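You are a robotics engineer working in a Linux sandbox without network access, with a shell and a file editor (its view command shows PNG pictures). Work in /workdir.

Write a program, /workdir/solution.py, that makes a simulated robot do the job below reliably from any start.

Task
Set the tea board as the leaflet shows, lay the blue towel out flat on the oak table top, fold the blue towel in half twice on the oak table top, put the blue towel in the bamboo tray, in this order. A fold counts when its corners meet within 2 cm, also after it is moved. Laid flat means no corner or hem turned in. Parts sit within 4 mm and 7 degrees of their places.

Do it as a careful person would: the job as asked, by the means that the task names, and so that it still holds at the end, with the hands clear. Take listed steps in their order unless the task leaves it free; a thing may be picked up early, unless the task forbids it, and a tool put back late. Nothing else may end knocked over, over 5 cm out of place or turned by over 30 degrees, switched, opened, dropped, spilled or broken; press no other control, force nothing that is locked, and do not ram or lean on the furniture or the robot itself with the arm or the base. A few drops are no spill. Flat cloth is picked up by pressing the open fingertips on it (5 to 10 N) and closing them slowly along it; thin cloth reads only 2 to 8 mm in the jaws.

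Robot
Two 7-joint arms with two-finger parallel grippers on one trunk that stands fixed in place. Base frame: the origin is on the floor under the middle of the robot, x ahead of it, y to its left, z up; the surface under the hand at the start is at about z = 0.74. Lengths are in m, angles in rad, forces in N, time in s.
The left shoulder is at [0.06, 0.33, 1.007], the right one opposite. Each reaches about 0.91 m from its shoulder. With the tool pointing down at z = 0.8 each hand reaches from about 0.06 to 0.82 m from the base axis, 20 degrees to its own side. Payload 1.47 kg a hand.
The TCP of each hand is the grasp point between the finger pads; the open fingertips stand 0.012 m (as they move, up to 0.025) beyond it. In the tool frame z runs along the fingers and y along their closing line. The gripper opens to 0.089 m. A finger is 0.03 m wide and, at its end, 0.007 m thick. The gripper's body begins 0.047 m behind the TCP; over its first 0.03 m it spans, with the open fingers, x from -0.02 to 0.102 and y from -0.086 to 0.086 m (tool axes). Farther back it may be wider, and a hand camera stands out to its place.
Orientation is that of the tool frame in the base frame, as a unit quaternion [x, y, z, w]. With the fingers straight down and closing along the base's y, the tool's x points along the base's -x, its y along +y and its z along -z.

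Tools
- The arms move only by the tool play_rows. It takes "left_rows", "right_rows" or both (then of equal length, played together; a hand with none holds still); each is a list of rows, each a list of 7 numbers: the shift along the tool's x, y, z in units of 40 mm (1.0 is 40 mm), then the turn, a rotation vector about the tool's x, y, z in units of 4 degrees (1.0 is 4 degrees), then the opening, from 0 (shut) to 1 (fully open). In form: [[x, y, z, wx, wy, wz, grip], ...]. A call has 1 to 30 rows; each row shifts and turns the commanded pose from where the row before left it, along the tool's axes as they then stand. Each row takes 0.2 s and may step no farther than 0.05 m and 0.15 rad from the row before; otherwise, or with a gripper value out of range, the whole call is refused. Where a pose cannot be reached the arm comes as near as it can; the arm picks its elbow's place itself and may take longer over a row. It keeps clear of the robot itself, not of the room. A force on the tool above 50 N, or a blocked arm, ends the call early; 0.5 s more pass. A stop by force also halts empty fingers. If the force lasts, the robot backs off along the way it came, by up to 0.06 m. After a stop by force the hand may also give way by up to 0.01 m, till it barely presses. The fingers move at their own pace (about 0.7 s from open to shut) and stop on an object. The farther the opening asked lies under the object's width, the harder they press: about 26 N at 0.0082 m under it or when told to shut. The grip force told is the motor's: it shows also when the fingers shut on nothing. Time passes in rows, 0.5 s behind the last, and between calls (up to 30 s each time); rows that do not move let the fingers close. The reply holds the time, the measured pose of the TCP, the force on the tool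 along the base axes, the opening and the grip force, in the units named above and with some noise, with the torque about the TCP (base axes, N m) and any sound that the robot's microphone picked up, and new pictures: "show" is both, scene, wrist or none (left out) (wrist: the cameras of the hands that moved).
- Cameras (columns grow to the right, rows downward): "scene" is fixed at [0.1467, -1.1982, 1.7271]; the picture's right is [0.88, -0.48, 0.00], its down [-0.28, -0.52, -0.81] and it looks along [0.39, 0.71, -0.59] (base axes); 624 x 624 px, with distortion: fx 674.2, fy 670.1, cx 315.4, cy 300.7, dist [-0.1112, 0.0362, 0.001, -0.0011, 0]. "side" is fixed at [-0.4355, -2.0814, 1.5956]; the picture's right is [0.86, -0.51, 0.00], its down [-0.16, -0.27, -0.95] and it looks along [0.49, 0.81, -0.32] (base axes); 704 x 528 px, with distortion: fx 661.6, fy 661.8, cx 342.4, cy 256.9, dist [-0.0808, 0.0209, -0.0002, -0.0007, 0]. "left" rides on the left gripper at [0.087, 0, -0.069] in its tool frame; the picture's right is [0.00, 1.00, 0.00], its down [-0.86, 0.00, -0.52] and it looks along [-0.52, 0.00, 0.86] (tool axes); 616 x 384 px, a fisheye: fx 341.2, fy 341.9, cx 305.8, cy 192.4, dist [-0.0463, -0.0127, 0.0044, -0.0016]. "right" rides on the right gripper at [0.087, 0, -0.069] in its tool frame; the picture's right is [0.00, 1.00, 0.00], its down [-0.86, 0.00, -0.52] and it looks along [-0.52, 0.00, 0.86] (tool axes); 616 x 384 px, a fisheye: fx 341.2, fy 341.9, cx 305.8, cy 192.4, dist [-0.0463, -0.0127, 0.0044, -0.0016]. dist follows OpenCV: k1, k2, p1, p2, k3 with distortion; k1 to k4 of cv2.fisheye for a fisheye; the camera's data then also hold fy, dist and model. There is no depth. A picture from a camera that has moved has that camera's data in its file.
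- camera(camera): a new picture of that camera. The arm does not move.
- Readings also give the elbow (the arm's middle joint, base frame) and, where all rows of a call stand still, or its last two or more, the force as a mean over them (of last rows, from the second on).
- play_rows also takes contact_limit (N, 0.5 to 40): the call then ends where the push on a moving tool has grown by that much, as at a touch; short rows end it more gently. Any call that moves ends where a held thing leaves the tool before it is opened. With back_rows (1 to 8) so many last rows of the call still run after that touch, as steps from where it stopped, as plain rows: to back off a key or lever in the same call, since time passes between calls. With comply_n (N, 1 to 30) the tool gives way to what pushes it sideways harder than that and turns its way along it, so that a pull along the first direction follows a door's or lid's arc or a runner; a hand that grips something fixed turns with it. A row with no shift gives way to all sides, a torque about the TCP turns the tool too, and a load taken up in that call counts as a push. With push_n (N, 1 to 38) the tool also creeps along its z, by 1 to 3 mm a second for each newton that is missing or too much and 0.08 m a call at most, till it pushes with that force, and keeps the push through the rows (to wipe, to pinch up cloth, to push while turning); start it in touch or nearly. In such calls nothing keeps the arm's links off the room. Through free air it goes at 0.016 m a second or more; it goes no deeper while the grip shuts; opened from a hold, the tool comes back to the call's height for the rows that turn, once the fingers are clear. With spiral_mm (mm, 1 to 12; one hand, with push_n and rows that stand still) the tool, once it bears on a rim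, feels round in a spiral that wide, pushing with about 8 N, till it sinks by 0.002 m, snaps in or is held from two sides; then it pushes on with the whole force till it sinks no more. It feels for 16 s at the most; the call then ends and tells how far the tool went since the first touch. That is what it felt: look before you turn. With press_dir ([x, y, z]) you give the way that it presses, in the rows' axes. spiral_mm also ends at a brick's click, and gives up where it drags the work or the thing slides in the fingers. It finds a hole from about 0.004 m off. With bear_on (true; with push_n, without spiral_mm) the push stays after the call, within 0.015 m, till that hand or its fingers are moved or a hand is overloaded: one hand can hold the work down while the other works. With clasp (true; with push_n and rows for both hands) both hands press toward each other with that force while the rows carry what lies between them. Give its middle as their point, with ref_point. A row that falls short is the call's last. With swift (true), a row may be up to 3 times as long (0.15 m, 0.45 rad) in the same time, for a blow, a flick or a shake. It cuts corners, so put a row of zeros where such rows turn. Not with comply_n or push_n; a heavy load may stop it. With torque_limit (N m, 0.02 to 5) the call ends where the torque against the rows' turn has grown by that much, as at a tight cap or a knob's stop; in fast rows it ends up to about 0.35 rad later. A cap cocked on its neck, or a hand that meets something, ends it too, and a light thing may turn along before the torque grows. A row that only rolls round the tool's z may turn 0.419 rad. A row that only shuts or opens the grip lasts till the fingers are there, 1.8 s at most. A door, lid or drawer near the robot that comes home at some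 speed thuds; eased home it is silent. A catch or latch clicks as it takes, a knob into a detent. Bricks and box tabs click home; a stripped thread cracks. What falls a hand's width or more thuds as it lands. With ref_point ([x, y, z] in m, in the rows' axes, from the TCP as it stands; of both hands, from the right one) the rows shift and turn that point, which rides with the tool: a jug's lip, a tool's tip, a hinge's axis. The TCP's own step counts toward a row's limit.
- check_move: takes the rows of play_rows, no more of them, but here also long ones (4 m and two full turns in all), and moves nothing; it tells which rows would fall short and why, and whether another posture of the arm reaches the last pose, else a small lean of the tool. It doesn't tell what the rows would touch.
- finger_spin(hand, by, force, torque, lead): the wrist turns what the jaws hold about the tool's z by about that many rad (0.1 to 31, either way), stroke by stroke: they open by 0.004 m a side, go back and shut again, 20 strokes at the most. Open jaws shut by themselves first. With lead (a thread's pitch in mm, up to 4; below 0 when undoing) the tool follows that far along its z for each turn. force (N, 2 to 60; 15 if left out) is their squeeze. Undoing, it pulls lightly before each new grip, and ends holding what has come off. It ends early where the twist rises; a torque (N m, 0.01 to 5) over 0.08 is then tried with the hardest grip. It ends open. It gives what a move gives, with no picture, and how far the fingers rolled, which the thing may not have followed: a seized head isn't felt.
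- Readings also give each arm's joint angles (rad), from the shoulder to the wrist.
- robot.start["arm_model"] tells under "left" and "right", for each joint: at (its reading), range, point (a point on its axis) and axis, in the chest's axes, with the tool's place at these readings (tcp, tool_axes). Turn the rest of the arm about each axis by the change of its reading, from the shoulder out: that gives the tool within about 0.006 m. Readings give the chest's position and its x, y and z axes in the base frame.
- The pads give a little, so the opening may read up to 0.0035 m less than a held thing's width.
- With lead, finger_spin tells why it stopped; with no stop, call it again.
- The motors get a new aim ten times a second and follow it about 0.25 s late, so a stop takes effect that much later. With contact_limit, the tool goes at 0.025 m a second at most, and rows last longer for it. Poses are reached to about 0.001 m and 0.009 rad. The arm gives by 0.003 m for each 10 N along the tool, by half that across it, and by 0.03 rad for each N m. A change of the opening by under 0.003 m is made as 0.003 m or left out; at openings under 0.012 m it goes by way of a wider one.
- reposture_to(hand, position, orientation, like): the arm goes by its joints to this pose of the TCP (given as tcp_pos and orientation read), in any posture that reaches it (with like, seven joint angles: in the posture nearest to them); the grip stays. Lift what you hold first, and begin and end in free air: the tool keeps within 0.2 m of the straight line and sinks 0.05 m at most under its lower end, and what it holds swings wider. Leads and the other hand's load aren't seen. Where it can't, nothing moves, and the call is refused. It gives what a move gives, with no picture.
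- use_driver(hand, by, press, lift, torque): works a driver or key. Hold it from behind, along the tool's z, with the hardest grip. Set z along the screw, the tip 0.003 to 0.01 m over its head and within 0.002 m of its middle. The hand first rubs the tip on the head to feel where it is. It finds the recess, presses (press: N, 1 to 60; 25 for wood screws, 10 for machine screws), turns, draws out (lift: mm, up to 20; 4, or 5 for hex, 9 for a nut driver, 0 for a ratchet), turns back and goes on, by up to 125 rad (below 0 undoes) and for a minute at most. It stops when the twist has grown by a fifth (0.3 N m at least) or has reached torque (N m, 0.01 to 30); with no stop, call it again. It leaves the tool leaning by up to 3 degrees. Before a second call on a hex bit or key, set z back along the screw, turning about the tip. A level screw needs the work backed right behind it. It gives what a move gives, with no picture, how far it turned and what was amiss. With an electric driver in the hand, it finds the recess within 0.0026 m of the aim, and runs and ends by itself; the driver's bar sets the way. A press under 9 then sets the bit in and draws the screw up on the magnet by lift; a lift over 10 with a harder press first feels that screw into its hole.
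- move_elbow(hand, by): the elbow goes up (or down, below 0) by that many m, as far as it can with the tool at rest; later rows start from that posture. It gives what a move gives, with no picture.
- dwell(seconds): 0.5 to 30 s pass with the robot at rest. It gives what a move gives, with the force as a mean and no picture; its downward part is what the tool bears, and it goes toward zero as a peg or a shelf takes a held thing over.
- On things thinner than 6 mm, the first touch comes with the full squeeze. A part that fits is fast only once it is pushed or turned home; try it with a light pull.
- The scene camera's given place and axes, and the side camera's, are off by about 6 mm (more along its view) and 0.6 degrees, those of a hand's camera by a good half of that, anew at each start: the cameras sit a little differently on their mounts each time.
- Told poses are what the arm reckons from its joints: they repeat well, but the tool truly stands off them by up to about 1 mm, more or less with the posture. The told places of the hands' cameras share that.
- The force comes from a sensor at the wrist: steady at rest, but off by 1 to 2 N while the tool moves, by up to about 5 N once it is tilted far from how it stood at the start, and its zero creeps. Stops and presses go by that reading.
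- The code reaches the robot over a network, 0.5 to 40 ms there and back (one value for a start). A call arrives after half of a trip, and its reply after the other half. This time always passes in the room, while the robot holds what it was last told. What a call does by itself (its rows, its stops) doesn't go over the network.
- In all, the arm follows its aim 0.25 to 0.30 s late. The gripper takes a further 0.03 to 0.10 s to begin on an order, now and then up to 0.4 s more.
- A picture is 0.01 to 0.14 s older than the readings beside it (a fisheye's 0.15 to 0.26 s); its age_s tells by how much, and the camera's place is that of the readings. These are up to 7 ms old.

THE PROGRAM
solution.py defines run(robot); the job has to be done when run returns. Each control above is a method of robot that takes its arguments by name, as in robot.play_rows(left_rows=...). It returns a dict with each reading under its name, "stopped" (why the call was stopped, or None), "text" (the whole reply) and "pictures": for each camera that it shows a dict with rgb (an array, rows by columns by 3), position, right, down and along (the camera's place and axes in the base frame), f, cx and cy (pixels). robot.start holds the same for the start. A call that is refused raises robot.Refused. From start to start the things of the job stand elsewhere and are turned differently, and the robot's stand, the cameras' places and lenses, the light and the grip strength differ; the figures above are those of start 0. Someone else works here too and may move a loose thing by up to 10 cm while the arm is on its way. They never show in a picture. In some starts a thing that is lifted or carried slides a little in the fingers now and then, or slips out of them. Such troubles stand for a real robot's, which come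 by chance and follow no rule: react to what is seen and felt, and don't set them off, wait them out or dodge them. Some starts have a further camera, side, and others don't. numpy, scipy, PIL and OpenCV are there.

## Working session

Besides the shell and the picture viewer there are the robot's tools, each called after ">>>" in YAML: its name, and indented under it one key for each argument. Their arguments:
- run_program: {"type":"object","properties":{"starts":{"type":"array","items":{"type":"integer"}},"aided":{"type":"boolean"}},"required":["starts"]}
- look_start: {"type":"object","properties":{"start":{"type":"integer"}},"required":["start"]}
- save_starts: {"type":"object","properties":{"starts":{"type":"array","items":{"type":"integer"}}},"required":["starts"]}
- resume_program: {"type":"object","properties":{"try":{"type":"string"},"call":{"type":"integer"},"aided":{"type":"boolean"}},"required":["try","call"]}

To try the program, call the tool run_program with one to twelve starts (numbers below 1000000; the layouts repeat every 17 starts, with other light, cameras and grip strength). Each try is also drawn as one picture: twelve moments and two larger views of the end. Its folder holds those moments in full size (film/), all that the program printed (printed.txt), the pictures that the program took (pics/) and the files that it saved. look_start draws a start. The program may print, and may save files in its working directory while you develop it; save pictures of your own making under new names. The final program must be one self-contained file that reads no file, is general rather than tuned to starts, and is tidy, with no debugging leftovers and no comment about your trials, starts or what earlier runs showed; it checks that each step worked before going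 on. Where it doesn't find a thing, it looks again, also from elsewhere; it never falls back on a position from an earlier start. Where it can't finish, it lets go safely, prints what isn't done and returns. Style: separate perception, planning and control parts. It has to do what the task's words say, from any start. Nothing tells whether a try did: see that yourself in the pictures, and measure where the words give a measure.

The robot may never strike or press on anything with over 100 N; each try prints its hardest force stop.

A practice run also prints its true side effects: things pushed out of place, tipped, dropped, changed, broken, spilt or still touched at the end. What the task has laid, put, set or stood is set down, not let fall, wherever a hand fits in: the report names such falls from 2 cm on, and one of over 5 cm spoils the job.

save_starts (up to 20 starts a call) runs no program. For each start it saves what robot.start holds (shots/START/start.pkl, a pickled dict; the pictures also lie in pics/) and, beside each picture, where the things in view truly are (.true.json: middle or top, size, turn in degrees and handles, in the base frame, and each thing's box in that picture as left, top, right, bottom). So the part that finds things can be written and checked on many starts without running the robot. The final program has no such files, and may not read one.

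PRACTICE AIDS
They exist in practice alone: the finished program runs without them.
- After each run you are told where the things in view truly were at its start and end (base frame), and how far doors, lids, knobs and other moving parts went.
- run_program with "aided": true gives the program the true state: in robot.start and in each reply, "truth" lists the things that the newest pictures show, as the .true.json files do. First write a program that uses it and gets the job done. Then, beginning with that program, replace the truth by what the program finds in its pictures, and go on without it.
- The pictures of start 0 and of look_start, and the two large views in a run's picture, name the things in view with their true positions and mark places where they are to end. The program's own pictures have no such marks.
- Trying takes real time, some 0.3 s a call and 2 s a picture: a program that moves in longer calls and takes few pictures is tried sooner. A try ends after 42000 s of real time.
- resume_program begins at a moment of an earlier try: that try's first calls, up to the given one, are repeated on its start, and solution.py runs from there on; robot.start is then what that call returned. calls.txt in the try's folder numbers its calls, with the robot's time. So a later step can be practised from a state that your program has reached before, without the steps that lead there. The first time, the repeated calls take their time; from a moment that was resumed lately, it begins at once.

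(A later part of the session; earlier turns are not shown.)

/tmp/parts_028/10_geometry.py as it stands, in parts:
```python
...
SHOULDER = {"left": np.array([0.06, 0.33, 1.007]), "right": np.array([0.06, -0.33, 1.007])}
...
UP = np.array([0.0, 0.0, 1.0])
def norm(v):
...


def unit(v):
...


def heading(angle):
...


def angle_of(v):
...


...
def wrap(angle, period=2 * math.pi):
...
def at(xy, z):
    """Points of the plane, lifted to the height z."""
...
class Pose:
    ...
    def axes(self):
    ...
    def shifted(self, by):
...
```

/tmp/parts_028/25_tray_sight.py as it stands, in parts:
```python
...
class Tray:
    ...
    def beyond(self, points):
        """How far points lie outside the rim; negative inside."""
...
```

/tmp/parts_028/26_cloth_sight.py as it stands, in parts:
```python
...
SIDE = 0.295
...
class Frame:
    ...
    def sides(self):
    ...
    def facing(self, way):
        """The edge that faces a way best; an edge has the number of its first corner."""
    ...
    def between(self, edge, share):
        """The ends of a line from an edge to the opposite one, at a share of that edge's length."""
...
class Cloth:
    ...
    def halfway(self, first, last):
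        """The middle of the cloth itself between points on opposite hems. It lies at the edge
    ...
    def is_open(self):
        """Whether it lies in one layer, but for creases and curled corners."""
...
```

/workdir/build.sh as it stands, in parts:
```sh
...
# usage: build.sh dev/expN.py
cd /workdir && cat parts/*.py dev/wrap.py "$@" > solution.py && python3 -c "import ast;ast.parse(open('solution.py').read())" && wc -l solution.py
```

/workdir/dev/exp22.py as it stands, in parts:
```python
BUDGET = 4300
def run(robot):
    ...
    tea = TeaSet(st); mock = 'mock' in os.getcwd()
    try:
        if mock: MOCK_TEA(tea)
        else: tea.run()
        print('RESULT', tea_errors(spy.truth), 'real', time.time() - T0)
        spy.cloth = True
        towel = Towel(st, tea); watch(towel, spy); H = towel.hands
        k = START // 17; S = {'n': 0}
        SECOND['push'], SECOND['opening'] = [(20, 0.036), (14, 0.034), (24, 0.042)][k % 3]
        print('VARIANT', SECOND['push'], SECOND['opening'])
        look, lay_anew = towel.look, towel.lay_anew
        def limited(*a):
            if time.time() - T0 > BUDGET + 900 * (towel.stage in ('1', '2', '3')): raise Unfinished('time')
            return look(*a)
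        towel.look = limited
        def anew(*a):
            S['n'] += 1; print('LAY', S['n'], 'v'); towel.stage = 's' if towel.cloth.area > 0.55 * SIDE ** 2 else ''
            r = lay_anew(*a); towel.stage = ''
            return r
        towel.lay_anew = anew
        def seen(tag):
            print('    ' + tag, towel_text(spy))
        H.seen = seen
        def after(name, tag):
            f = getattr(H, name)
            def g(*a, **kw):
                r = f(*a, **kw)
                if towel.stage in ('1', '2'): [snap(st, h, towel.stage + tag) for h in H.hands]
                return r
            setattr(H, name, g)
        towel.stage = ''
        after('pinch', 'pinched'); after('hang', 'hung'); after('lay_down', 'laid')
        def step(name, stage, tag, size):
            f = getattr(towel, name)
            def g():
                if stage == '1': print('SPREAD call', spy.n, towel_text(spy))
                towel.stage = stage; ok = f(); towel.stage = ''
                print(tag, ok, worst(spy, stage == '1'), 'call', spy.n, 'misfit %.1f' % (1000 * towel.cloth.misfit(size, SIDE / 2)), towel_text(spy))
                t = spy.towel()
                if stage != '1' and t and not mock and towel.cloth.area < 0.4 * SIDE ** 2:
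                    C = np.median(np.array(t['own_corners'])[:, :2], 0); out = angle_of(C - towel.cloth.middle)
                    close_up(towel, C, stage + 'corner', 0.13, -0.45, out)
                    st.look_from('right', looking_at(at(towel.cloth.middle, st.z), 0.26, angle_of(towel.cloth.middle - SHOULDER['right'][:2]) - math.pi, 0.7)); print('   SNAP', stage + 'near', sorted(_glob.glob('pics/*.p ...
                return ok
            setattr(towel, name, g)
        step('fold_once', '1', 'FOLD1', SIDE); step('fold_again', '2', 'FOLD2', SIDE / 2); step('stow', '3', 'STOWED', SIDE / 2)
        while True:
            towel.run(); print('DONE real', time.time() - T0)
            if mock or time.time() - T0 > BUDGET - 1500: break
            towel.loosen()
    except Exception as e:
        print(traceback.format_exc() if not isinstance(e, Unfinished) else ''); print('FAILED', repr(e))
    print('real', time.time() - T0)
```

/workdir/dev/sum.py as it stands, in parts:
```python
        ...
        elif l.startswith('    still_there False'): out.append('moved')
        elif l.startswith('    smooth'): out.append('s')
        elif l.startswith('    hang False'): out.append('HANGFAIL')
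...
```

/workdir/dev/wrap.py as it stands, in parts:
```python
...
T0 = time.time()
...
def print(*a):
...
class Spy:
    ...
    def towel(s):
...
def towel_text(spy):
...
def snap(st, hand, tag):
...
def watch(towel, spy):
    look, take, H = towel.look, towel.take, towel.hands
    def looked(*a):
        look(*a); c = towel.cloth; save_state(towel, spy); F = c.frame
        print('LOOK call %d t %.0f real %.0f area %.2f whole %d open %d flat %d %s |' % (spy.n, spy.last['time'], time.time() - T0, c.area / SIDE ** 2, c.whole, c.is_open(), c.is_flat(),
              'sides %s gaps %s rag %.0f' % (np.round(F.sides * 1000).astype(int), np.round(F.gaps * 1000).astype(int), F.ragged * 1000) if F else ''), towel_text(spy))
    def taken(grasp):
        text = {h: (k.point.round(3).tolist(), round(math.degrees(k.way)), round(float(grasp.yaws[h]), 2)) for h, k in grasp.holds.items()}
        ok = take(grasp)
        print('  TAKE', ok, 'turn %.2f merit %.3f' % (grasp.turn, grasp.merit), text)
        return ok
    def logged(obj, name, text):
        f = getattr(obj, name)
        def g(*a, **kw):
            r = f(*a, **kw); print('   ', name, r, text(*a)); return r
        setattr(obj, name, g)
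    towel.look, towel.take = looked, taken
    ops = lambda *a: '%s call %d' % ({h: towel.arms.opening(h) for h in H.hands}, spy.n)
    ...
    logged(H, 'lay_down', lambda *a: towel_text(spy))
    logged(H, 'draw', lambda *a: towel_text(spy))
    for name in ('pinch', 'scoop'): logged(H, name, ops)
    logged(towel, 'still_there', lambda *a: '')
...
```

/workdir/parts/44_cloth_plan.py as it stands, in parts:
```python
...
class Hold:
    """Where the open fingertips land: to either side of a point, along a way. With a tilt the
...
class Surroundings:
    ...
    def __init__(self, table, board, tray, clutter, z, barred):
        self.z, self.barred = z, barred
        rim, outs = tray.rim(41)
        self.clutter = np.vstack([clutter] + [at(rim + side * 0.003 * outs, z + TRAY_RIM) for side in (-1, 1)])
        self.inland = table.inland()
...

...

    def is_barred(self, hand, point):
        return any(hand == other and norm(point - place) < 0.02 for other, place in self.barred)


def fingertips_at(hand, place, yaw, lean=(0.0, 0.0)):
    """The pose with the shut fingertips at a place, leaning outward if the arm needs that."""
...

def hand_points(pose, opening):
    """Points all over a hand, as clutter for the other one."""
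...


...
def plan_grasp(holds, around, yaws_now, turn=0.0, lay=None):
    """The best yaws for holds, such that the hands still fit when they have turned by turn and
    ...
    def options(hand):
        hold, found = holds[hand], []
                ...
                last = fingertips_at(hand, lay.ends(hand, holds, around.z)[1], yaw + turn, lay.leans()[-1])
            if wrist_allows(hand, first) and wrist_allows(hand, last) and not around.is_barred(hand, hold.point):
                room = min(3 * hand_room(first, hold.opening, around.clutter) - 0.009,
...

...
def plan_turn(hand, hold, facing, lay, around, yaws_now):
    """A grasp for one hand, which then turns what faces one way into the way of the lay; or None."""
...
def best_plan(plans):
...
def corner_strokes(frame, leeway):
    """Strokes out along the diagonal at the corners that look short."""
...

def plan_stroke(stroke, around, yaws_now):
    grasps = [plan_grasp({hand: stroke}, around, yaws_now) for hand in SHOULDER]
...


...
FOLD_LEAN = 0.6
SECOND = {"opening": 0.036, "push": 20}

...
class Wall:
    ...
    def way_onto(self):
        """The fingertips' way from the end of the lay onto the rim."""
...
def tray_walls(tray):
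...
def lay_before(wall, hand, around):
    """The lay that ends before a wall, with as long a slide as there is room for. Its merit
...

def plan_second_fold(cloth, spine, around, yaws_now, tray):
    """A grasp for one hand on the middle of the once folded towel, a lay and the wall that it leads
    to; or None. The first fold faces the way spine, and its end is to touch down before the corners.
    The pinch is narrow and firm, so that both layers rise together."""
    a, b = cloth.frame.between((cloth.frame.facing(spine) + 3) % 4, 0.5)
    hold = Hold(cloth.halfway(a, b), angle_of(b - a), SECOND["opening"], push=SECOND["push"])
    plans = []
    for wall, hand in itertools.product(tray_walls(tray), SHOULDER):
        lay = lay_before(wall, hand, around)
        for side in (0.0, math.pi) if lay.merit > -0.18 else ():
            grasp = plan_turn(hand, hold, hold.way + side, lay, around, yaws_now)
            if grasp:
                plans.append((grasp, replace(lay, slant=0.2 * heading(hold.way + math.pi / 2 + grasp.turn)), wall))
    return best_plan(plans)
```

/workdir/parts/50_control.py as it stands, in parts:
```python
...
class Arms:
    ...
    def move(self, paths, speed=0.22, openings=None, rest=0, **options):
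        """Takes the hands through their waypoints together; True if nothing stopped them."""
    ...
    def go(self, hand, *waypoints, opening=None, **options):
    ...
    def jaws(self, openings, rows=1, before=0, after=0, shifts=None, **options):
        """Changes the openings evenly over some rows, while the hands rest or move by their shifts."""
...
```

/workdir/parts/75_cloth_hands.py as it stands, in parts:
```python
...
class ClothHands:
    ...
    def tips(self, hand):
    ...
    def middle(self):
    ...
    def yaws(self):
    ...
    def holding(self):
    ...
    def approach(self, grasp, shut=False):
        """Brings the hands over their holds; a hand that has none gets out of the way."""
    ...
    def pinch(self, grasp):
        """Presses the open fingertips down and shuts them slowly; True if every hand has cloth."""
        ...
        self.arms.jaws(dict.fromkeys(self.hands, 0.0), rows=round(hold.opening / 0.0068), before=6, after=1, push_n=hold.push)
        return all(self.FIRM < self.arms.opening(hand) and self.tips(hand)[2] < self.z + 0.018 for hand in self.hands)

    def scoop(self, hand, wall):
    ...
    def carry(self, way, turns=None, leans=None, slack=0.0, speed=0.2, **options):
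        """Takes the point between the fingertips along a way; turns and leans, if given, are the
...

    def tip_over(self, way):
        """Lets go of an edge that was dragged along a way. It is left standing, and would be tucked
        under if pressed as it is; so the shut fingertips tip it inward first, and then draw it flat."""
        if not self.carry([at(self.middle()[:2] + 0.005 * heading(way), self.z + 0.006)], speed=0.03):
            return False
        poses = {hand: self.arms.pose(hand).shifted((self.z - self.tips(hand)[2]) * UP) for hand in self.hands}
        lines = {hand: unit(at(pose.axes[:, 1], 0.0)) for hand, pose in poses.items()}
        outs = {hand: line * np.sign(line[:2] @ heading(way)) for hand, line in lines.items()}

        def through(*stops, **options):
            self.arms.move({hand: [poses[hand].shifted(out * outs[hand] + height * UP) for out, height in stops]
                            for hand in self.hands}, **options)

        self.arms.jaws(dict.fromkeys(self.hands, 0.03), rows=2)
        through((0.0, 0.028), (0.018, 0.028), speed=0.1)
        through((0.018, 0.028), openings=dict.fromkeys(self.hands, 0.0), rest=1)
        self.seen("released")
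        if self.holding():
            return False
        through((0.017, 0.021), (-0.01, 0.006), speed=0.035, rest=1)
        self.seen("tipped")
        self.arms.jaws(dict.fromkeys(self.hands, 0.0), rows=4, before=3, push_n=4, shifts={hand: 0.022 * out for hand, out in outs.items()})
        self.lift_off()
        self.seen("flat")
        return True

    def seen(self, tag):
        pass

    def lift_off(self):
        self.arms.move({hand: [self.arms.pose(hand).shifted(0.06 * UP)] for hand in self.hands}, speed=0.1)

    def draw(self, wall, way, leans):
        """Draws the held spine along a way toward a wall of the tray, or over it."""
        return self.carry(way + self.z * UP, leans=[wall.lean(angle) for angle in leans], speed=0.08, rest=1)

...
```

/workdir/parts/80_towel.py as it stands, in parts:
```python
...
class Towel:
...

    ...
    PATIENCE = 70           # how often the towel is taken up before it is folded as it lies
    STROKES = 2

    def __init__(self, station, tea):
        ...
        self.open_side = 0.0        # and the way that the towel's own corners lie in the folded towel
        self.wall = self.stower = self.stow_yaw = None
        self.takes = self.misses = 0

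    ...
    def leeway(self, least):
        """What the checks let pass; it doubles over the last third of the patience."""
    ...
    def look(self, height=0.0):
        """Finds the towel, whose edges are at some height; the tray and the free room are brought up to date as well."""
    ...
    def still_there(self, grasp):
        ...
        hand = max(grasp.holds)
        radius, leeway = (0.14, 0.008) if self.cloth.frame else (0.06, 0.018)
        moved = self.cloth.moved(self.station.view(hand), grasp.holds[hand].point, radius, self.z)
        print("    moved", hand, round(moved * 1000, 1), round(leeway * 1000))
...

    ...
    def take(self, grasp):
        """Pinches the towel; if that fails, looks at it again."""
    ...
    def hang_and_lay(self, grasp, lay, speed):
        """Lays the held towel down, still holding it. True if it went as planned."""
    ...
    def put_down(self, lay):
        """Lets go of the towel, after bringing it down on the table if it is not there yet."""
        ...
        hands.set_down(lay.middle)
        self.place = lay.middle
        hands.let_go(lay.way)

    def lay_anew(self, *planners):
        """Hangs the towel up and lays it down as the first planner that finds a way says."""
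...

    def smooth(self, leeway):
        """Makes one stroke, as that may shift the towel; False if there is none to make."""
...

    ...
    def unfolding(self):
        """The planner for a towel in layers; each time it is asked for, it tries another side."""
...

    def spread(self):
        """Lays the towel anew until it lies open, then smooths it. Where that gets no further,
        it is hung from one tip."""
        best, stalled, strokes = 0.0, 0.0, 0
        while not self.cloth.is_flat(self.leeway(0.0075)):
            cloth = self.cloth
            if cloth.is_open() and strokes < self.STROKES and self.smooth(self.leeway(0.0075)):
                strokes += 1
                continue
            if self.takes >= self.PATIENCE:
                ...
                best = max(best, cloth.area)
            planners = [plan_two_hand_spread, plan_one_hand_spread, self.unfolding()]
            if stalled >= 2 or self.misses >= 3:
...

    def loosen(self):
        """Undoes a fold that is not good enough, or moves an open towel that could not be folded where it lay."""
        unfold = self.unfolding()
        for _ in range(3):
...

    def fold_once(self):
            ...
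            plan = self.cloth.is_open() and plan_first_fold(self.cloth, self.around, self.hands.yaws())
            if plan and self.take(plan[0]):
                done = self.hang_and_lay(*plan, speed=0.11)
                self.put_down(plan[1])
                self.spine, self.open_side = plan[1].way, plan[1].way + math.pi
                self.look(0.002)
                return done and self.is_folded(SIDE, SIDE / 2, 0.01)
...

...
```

```bash
cd /workdir; python3 - <<'E'
import re
def sub(path, a, b):
    s=open(path).read(); assert s.count(a)==1,(path,a,s.count(a)); open(path,'w').write(s.replace(a,b))
P='parts/44_cloth_plan.py'
sub(P,"        self.z, self.barred = z, barred\n","        self.z, self.barred, self.tray = z, barred, tray\n")
sub(P,'''    def is_barred(self, hand, point):
        return any(hand == other and norm(point - place) < 0.02 for other, place in self.barred)
''','''    def is_barred(self, hand, hold):
        """Whether the hand has failed to get there, or might pinch the tray's wall through the cloth."""
        swept = hold.point + np.linspace(-0.5, 0.5, 9)[:, None] * hold.opening * heading(hold.way)
        return (abs(self.tray.beyond(swept)).min() < 0.02
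                or any(hand == other and norm(hold.point - place) < 0.02 for other, place in self.barred))
''')
sub(P,"around.is_barred(hand, hold.point)","around.is_barred(hand, hold)")
sub(P,'''def plan_stroke(''','''def hem_strokes(cloth, way, leeway):
    """Strokes across the hem that faces a way, where that looks short; the shortest place first."""
    found = []
    for share in np.linspace(0.15, 0.85, 8):
        near, far = cloth.frame.between(cloth.frame.facing(way), share)
        line = near + np.linspace(-0.015, 0.03, 46)[:, None] * unit(far - near)
        point = line[np.argmax(cloth.at(cloth.mask * 1.0, line) > 0.5)]
        found.append((SIDE - norm(far - point) - 0.004 * abs(share - 0.5), Hold(point, angle_of(far - near), 0.05)))
    return [stroke for short, stroke in sorted(found, key=lambda entry: -entry[0]) if short > leeway]


def plan_stroke(''')
s=open(P).read()
s=s[:s.index('def plan_second_fold')]+'''def plan_second_fold(cloth, spine, around, yaws_now, tray):
    """Grasps for one hand across the middle of the once folded towel, a lay and the wall that it
    leads to; or None. The first fold faces the way spine. Only there must both layers rise
    together, so the first grasp raises a ridge from there, and the last one carries the towel."""
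    edge = (cloth.frame.facing(spine) + 3) % 4
    holds = []
    for inset, opening, push in SECOND["holds"]:
        a, b = cloth.frame.between(edge, 1 - inset / cloth.frame.sides[edge])
        holds.append(Hold(cloth.halfway(a, b), angle_of(b - a), opening, push=push))
    plans = []
    for wall, hand in itertools.product(tray_walls(tray), SHOULDER):
        lay = lay_before(wall, hand, around)
        for side in (0.0, math.pi) if lay.merit > -0.18 else ():
            last = plan_turn(hand, holds[-1], holds[-1].way + side, lay, around, yaws_now)
            grasps = last and [plan_grasp({hand: hold}, around, last.yaws) for hold in holds[:-1]]
            if last and all(grasps):
                plans.append((last, replace(lay, slant=0.2 * heading(holds[-1].way + math.pi / 2 + last.turn)), grasps + [last], wall))
    return best_plan(plans)
'''
s=s.replace('SECOND = {"opening": 0.036, "push": 20}','SECOND = {"holds": [(0.018, 0.052, 10), (0.07, 0.04, 14)]}')
open(P,'w').write(s)

P='parts/75_cloth_hands.py'
sub(P,'''        return all(self.FIRM < self.arms.opening(hand) and self.tips(hand)[2] < self.z + 0.018 for hand in self.hands)
''','''        self.seen("pressed")
        if hold.push > 7:
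            self.arms.jaws(dict.fromkeys(self.hands, 0.0), rows=3, after=1, shifts=dict.fromkeys(self.hands, 0.0004 * hold.push * UP))
        return all(self.FIRM < self.arms.opening(hand) and self.tips(hand)[2] < self.z + 0.018 for hand in self.hands)

    def shift_grip(self, grasp):
        """Lets go of a pinched ridge, which stays standing, and takes it at another place."""
        (hand, hold), = grasp.holds.items()
        pose = hold.pose(grasp.yaws[hand], self.z)
        self.arms.jaws({hand: 0.025}, rows=2, shifts={hand: 0.004 * UP})
        self.arms.go(hand, self.arms.pose(hand).shifted(0.04 * UP), speed=0.1)
        if not self.arms.go(hand, pose.shifted(0.045 * UP), opening=hold.opening, speed=0.1, rest=1):
            return False
        self.seen("shifted")
        if hold.push:
            return self.pinch(grasp)
        return (self.arms.go(hand, pose.shifted(0.005 * UP), speed=0.05)
                and self.arms.jaws({hand: 0.0}, rows=6, after=2) and self.arms.opening(hand) > self.FIRM)
''')
s=open(P).read()
a=s.index('    def tip_over'); b=s.index('    def seen')
s=s[:a]+'''    def tip_over(self, way):
        """Lets go of an edge that was dragged along a way, and flattens it where it was held."""
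        if not self.carry([at(self.middle()[:2] + 0.005 * heading(way), self.z + 0.006)], speed=0.03):
            return False
        poses = {hand: self.arms.pose(hand).shifted((self.z - self.tips(hand)[2]) * UP) for hand in self.hands}
        self.arms.jaws(dict.fromkeys(self.hands, 0.03), rows=2)
        self.across(poses, way, (0.0, 0.028), (0.018, 0.028), speed=0.1)
        self.across(poses, way, (0.018, 0.028), openings=dict.fromkeys(self.hands, 0.0), rest=1)
        self.seen("released")
        if self.holding():
            return False
        self.flatten(poses, way)
        return True

    def smooth_hem(self, grasp):
        (hand, hold), = grasp.holds.items()
        poses, self.hands = {hand: fingertips_at(hand, at(hold.point, self.z), grasp.yaws[hand])}, [hand]
        self.across(poses, hold.way + math.pi, (0.018, 0.028), speed=0.1)
        self.flatten(poses, hold.way + math.pi)

    def flatten(self, poses, way):
        """An edge that was pinched stands curled, and would be tucked under if pressed as it is.
        So the shut fingertips tip it inward first, and then draw it flat along a way."""
        self.across(poses, way, (0.017, 0.021), (-0.01, 0.006), speed=0.035, rest=1)
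        self.arms.jaws(dict.fromkeys(self.hands, 0.0), rows=4, before=3, push_n=4,
                       shifts={hand: 0.022 * closing_line(pose, way) for hand, pose in poses.items()})
        self.lift_off()
        self.seen("flat")

    def across(self, poses, way, *stops, **options):
        """Moves the hands across an edge, through stops that lie out from the poses and over them."""
        self.arms.move({hand: [pose.shifted(out * closing_line(pose, way) + height * UP) for out, height in stops]
                        for hand, pose in poses.items()}, **options)

'''+s[b:]
open(P,'w').write(s)
sub('parts/44_cloth_plan.py','''def hand_points(''','''def closing_line(pose, way):
    """The level line that a hand's fingers close along, in the sense nearer to a way."""
    line = unit(at(pose.axes[:, 1], 0.0))
    return line * np.sign(line[:2] @ heading(way))


def hand_points(''')

P='parts/80_towel.py'
sub(P,"    STROKES = 2\n","    STROKES = 5             # at most, after each lay\n")
sub(P,"        self.wall = self.stower","        self.curled = None          # the way that the hem faces that was held last\n        self.wall = self.stower")
sub(P,'''        radius, leeway = (0.14, 0.008) if self.cloth.frame else (0.06, 0.018)
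''','''        radius, leeway = (0.14, 0.008) if self.cloth.frame and self.cloth.area > 0.4 * SIDE ** 2 else (0.06, 0.018)
''')
sub(P,'''        self.place = lay.middle
        if not (self.hang_and_lay(grasp, lay, speed=0.2) and self.hands.tip_over(lay.way)):
            self.put_down(lay)
''','''        self.place, self.curled = lay.middle, lay.way
        self.open_side += 2.0
        if not (self.hang_and_lay(grasp, lay, speed=0.2) and self.hands.tip_over(lay.way)):
            self.put_down(lay)
''')
s=open(P).read()
a=s.index('    def smooth('); b=s.index('    def spread(')
s=s[:a]+'''    def smooth(self, leeway, done):
        """Makes one stroke, as that may shift the towel; False if there is none left to make."""
        strokes = [(self.hands.smooth_hem, stroke) for stroke in hem_strokes(self.cloth, self.curled, leeway)] if self.curled is not None else []
        strokes += [(self.hands.smooth, stroke) for stroke in corner_strokes(self.cloth.frame, leeway)]
        for make, stroke in strokes:
            fresh = all(make != other or norm(stroke.point - self.cloth.middle - place) > 0.03 for other, place in done)
            grasp = fresh and plan_stroke(stroke, self.around, self.hands.yaws())
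            if grasp and self.hands.approach(grasp, shut=True):
                done.append((make, stroke.point - self.cloth.middle))
                make(grasp)
                self.look()
                return True
        return False

    # -- the steps

'''+s[b:]
s=s.replace("best, stalled, strokes = 0.0, 0.0, 0\n","best, stalled, strokes = 0.0, 0.0, []\n")
s=s.replace('''            if cloth.is_open() and strokes < self.STROKES and self.smooth(self.leeway(0.0075)):
                strokes += 1
''','''            if cloth.is_open() and len(strokes) < self.STROKES and self.smooth(self.leeway(0.0075), strokes):
''').replace("                strokes = 0\n","                strokes = []\n")
s=s.replace("plan_one_hand_spread, self.unfolding()]","plan_one_hand_spread, partial(plan_unfold, self.open_side)]").replace("unfold = self.unfolding()","unfold = partial(plan_unfold, self.open_side)")
s=s.replace('''            if plan and self.take(plan[0]):
                grasp, lay, self.wall = plan
                self.stower, = grasp.holds
                done = self.hang_and_lay(grasp, lay, speed=0.11) and self.hands.draw(self.wall, self.wall.way_onto(), [FOLD_LEAN] * 3)
''','''            if plan and self.take(plan[2][0]):
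                grasp, lay, grasps, self.wall = plan
                self.stower, = grasp.holds
                done = (all(map(self.hands.shift_grip, grasps[1:])) and self.hang_and_lay(grasp, lay, speed=0.11)
                        and self.hands.draw(self.wall, self.wall.way_onto(), [FOLD_LEAN] * 3))
''')
open(P,'w').write(s)

sub('dev/wrap.py',"    for name in ('pinch', 'scoop'): logged(H, name, ops)","    logged(H, 'smooth_hem', lambda g: '%s %s' % ({h: (k.point.round(3).tolist(), round(math.degrees(k.way))) for h, k in g.holds.items()}, towel_text(spy)))\n    for name in ('pinch', 'scoop', 'shift_grip'): logged(H, name, ops)")
s=open('dev/exp22.py').read()
s=s.replace('''        SECOND['push'], SECOND['opening'] = [(20, 0.036), (14, 0.034), (24, 0.042)][k % 3]
        print('VARIANT', SECOND['push'], SECOND['opening'])
''','''        SECOND['holds'] = [[(0.018, 0.052, 10), (0.07, 0.04, 14)], [(0.055, 0.054, 15)], [(0.018, 0.052, 10), (0.07, 0.04, 14)], [(0.04, 0.054, 14), (0.072, 0.04, 0)]][k % 4]
        print('VARIANT', SECOND['holds'])
''').replace("BUDGET = 4300","BUDGET = 3300").replace("print('    ' + tag, towel_text(spy))","print('    ' + tag, {h: towel.arms.opening(h) for h in H.hands}, towel_text(spy))\n            if tag == 'shifted': snap(st, H.hands[0], '2shifted')")
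s=s.replace("after('pinch', 'pinched');","after('pinch', 'pinched'); after('shift_grip', 'taken');").replace("if mock or time.time() - T0 > BUDGET - 1500: break","if mock or time.time() - T0 > BUDGET - 1000: break")
open('dev/exp23.py','w').write(s)
sub('dev/sum.py',"        elif l.startswith('    smooth'): out.append('s')","        elif l.startswith('    smooth'): out.append('h' if 'hem' in l else 's')")
E
./build.sh dev/exp23.py; ls shots | head -20 | tr '\n' ' '; for s in 0 20 37; do STAGE=3 timeout 100 python3 dev/mock.py $s x | cut -c1-150; done
```

```text
2482 solution.py
0 1 10 11 12 13 14 15 16 2 3 4 5 6 7 8 9     hang True lay [ 0.53  -0.045] way 5 merit -0.045 slide 0.075
FOLD1 True 0.0 call 23 misfit 3.6
    hang True lay [0.48  0.024] way 90 merit -0.004 slide 0.160
FOLD2 True 0.0 call 49 misfit 2.2
STOWED True 0.0 call 59 misfit 4.0
Traceback (most recent call last):
  File "/workdir/dev/mock.py", line 12, in <module>
    tw = [t for t in truth if t['name'] == 'blue towel'][0]; cx, cy, _ = [t for t in truth if t['name'] == 'oak table top'][0]['top']
         ~~~~~~~~~~~~~~~~~~~~~~~~~~~~~~~~~~~~~~~~~~~~~~~^^^
IndexError: list index out of range
Traceback (most recent call last):
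  File "/workdir/dev/mock.py", line 12, in <module>
    tw = [t for t in truth if t['name'] == 'blue towel'][0]; cx, cy, _ = [t for t in truth if t['name'] == 'oak table top'][0]['top']
         ~~~~~~~~~~~~~~~~~~~~~~~~~~~~~~~~~~~~~~~~~~~~~~~^^^
IndexError: list index out of range
```

```bash
cd /workdir; ls; wc -l parts/*.py; cat dev/exp23.py
```

```text
build.sh
dev
old
parts
pics
rep
runs
shots
solution.py
start0
    16 parts/00_head.py
    87 parts/10_geometry.py
    72 parts/20_view.py
   275 parts/22_tea_sight.py
    90 parts/24_table_sight.py
    61 parts/25_tray_sight.py
   190 parts/26_cloth_sight.py
   168 parts/40_plan.py
   441 parts/44_cloth_plan.py
   136 parts/50_control.py
    70 parts/60_station.py
   294 parts/70_tea.py
   181 parts/75_cloth_hands.py
   229 parts/80_towel.py
  2310 total
BUDGET = 3300
def run(robot):
    spy = Spy(robot); st = Station(spy); spy.station = st
    tea = TeaSet(st); mock = 'mock' in os.getcwd()
    try:
        if mock: MOCK_TEA(tea)
        else: tea.run()
        print('RESULT', tea_errors(spy.truth), 'real', time.time() - T0)
        spy.cloth = True
        towel = Towel(st, tea); watch(towel, spy); H = towel.hands
        k = START // 17; S = {'n': 0}
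        SECOND['holds'] = [[(0.018, 0.052, 10), (0.07, 0.04, 14)], [(0.055, 0.054, 15)], [(0.018, 0.052, 10), (0.07, 0.04, 14)], [(0.04, 0.054, 14), (0.072, 0.04, 0)]][k % 4]
        print('VARIANT', SECOND['holds'])
        look, lay_anew = towel.look, towel.lay_anew
        def limited(*a):
            if time.time() - T0 > BUDGET + 900 * (towel.stage in ('1', '2', '3')): raise Unfinished('time')
            return look(*a)
        towel.look = limited
        def anew(*a):
            S['n'] += 1; print('LAY', S['n'], 'v'); towel.stage = 's' if towel.cloth.area > 0.55 * SIDE ** 2 else ''
            r = lay_anew(*a); towel.stage = ''
            return r
        towel.lay_anew = anew
        def seen(tag):
            print('    ' + tag, {h: towel.arms.opening(h) for h in H.hands}, towel_text(spy))
            if tag == 'shifted': snap(st, H.hands[0], '2shifted')
        H.seen = seen
        def after(name, tag):
            f = getattr(H, name)
            def g(*a, **kw):
                r = f(*a, **kw)
                if towel.stage in ('1', '2'): [snap(st, h, towel.stage + tag) for h in H.hands]
                return r
            setattr(H, name, g)
        towel.stage = ''
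        after('pinch', 'pinched'); after('shift_grip', 'taken'); after('hang', 'hung'); after('lay_down', 'laid')
        def step(name, stage, tag, size):
            f = getattr(towel, name)
            def g():
                if stage == '1': print('SPREAD call', spy.n, towel_text(spy))
                towel.stage = stage; ok = f(); towel.stage = ''
                print(tag, ok, worst(spy, stage == '1'), 'call', spy.n, 'misfit %.1f' % (1000 * towel.cloth.misfit(size, SIDE / 2)), towel_text(spy))
                t = spy.towel()
                if stage != '1' and t and not mock and towel.cloth.area < 0.4 * SIDE ** 2:
                    C = np.median(np.array(t['own_corners'])[:, :2], 0); out = angle_of(C - towel.cloth.middle)
                    close_up(towel, C, stage + 'corner', 0.13, -0.45, out)
                    st.look_from('right', looking_at(at(towel.cloth.middle, st.z), 0.26, angle_of(towel.cloth.middle - SHOULDER['right'][:2]) - math.pi, 0.7)); print('   SNAP', stage + 'near', sorted(_glob.glob('pics/*.png'))[-1])
                return ok
            setattr(towel, name, g)
        step('fold_once', '1', 'FOLD1', SIDE); step('fold_again', '2', 'FOLD2', SIDE / 2); step('stow', '3', 'STOWED', SIDE / 2)
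        while True:
            towel.run(); print('DONE real', time.time() - T0)
            if mock or time.time() - T0 > BUDGET - 1000: break
            towel.loosen()
    except Exception as e:
        print(traceback.format_exc() if not isinstance(e, Unfinished) else ''); print('FAILED', repr(e))
    print('real', time.time() - T0)
```

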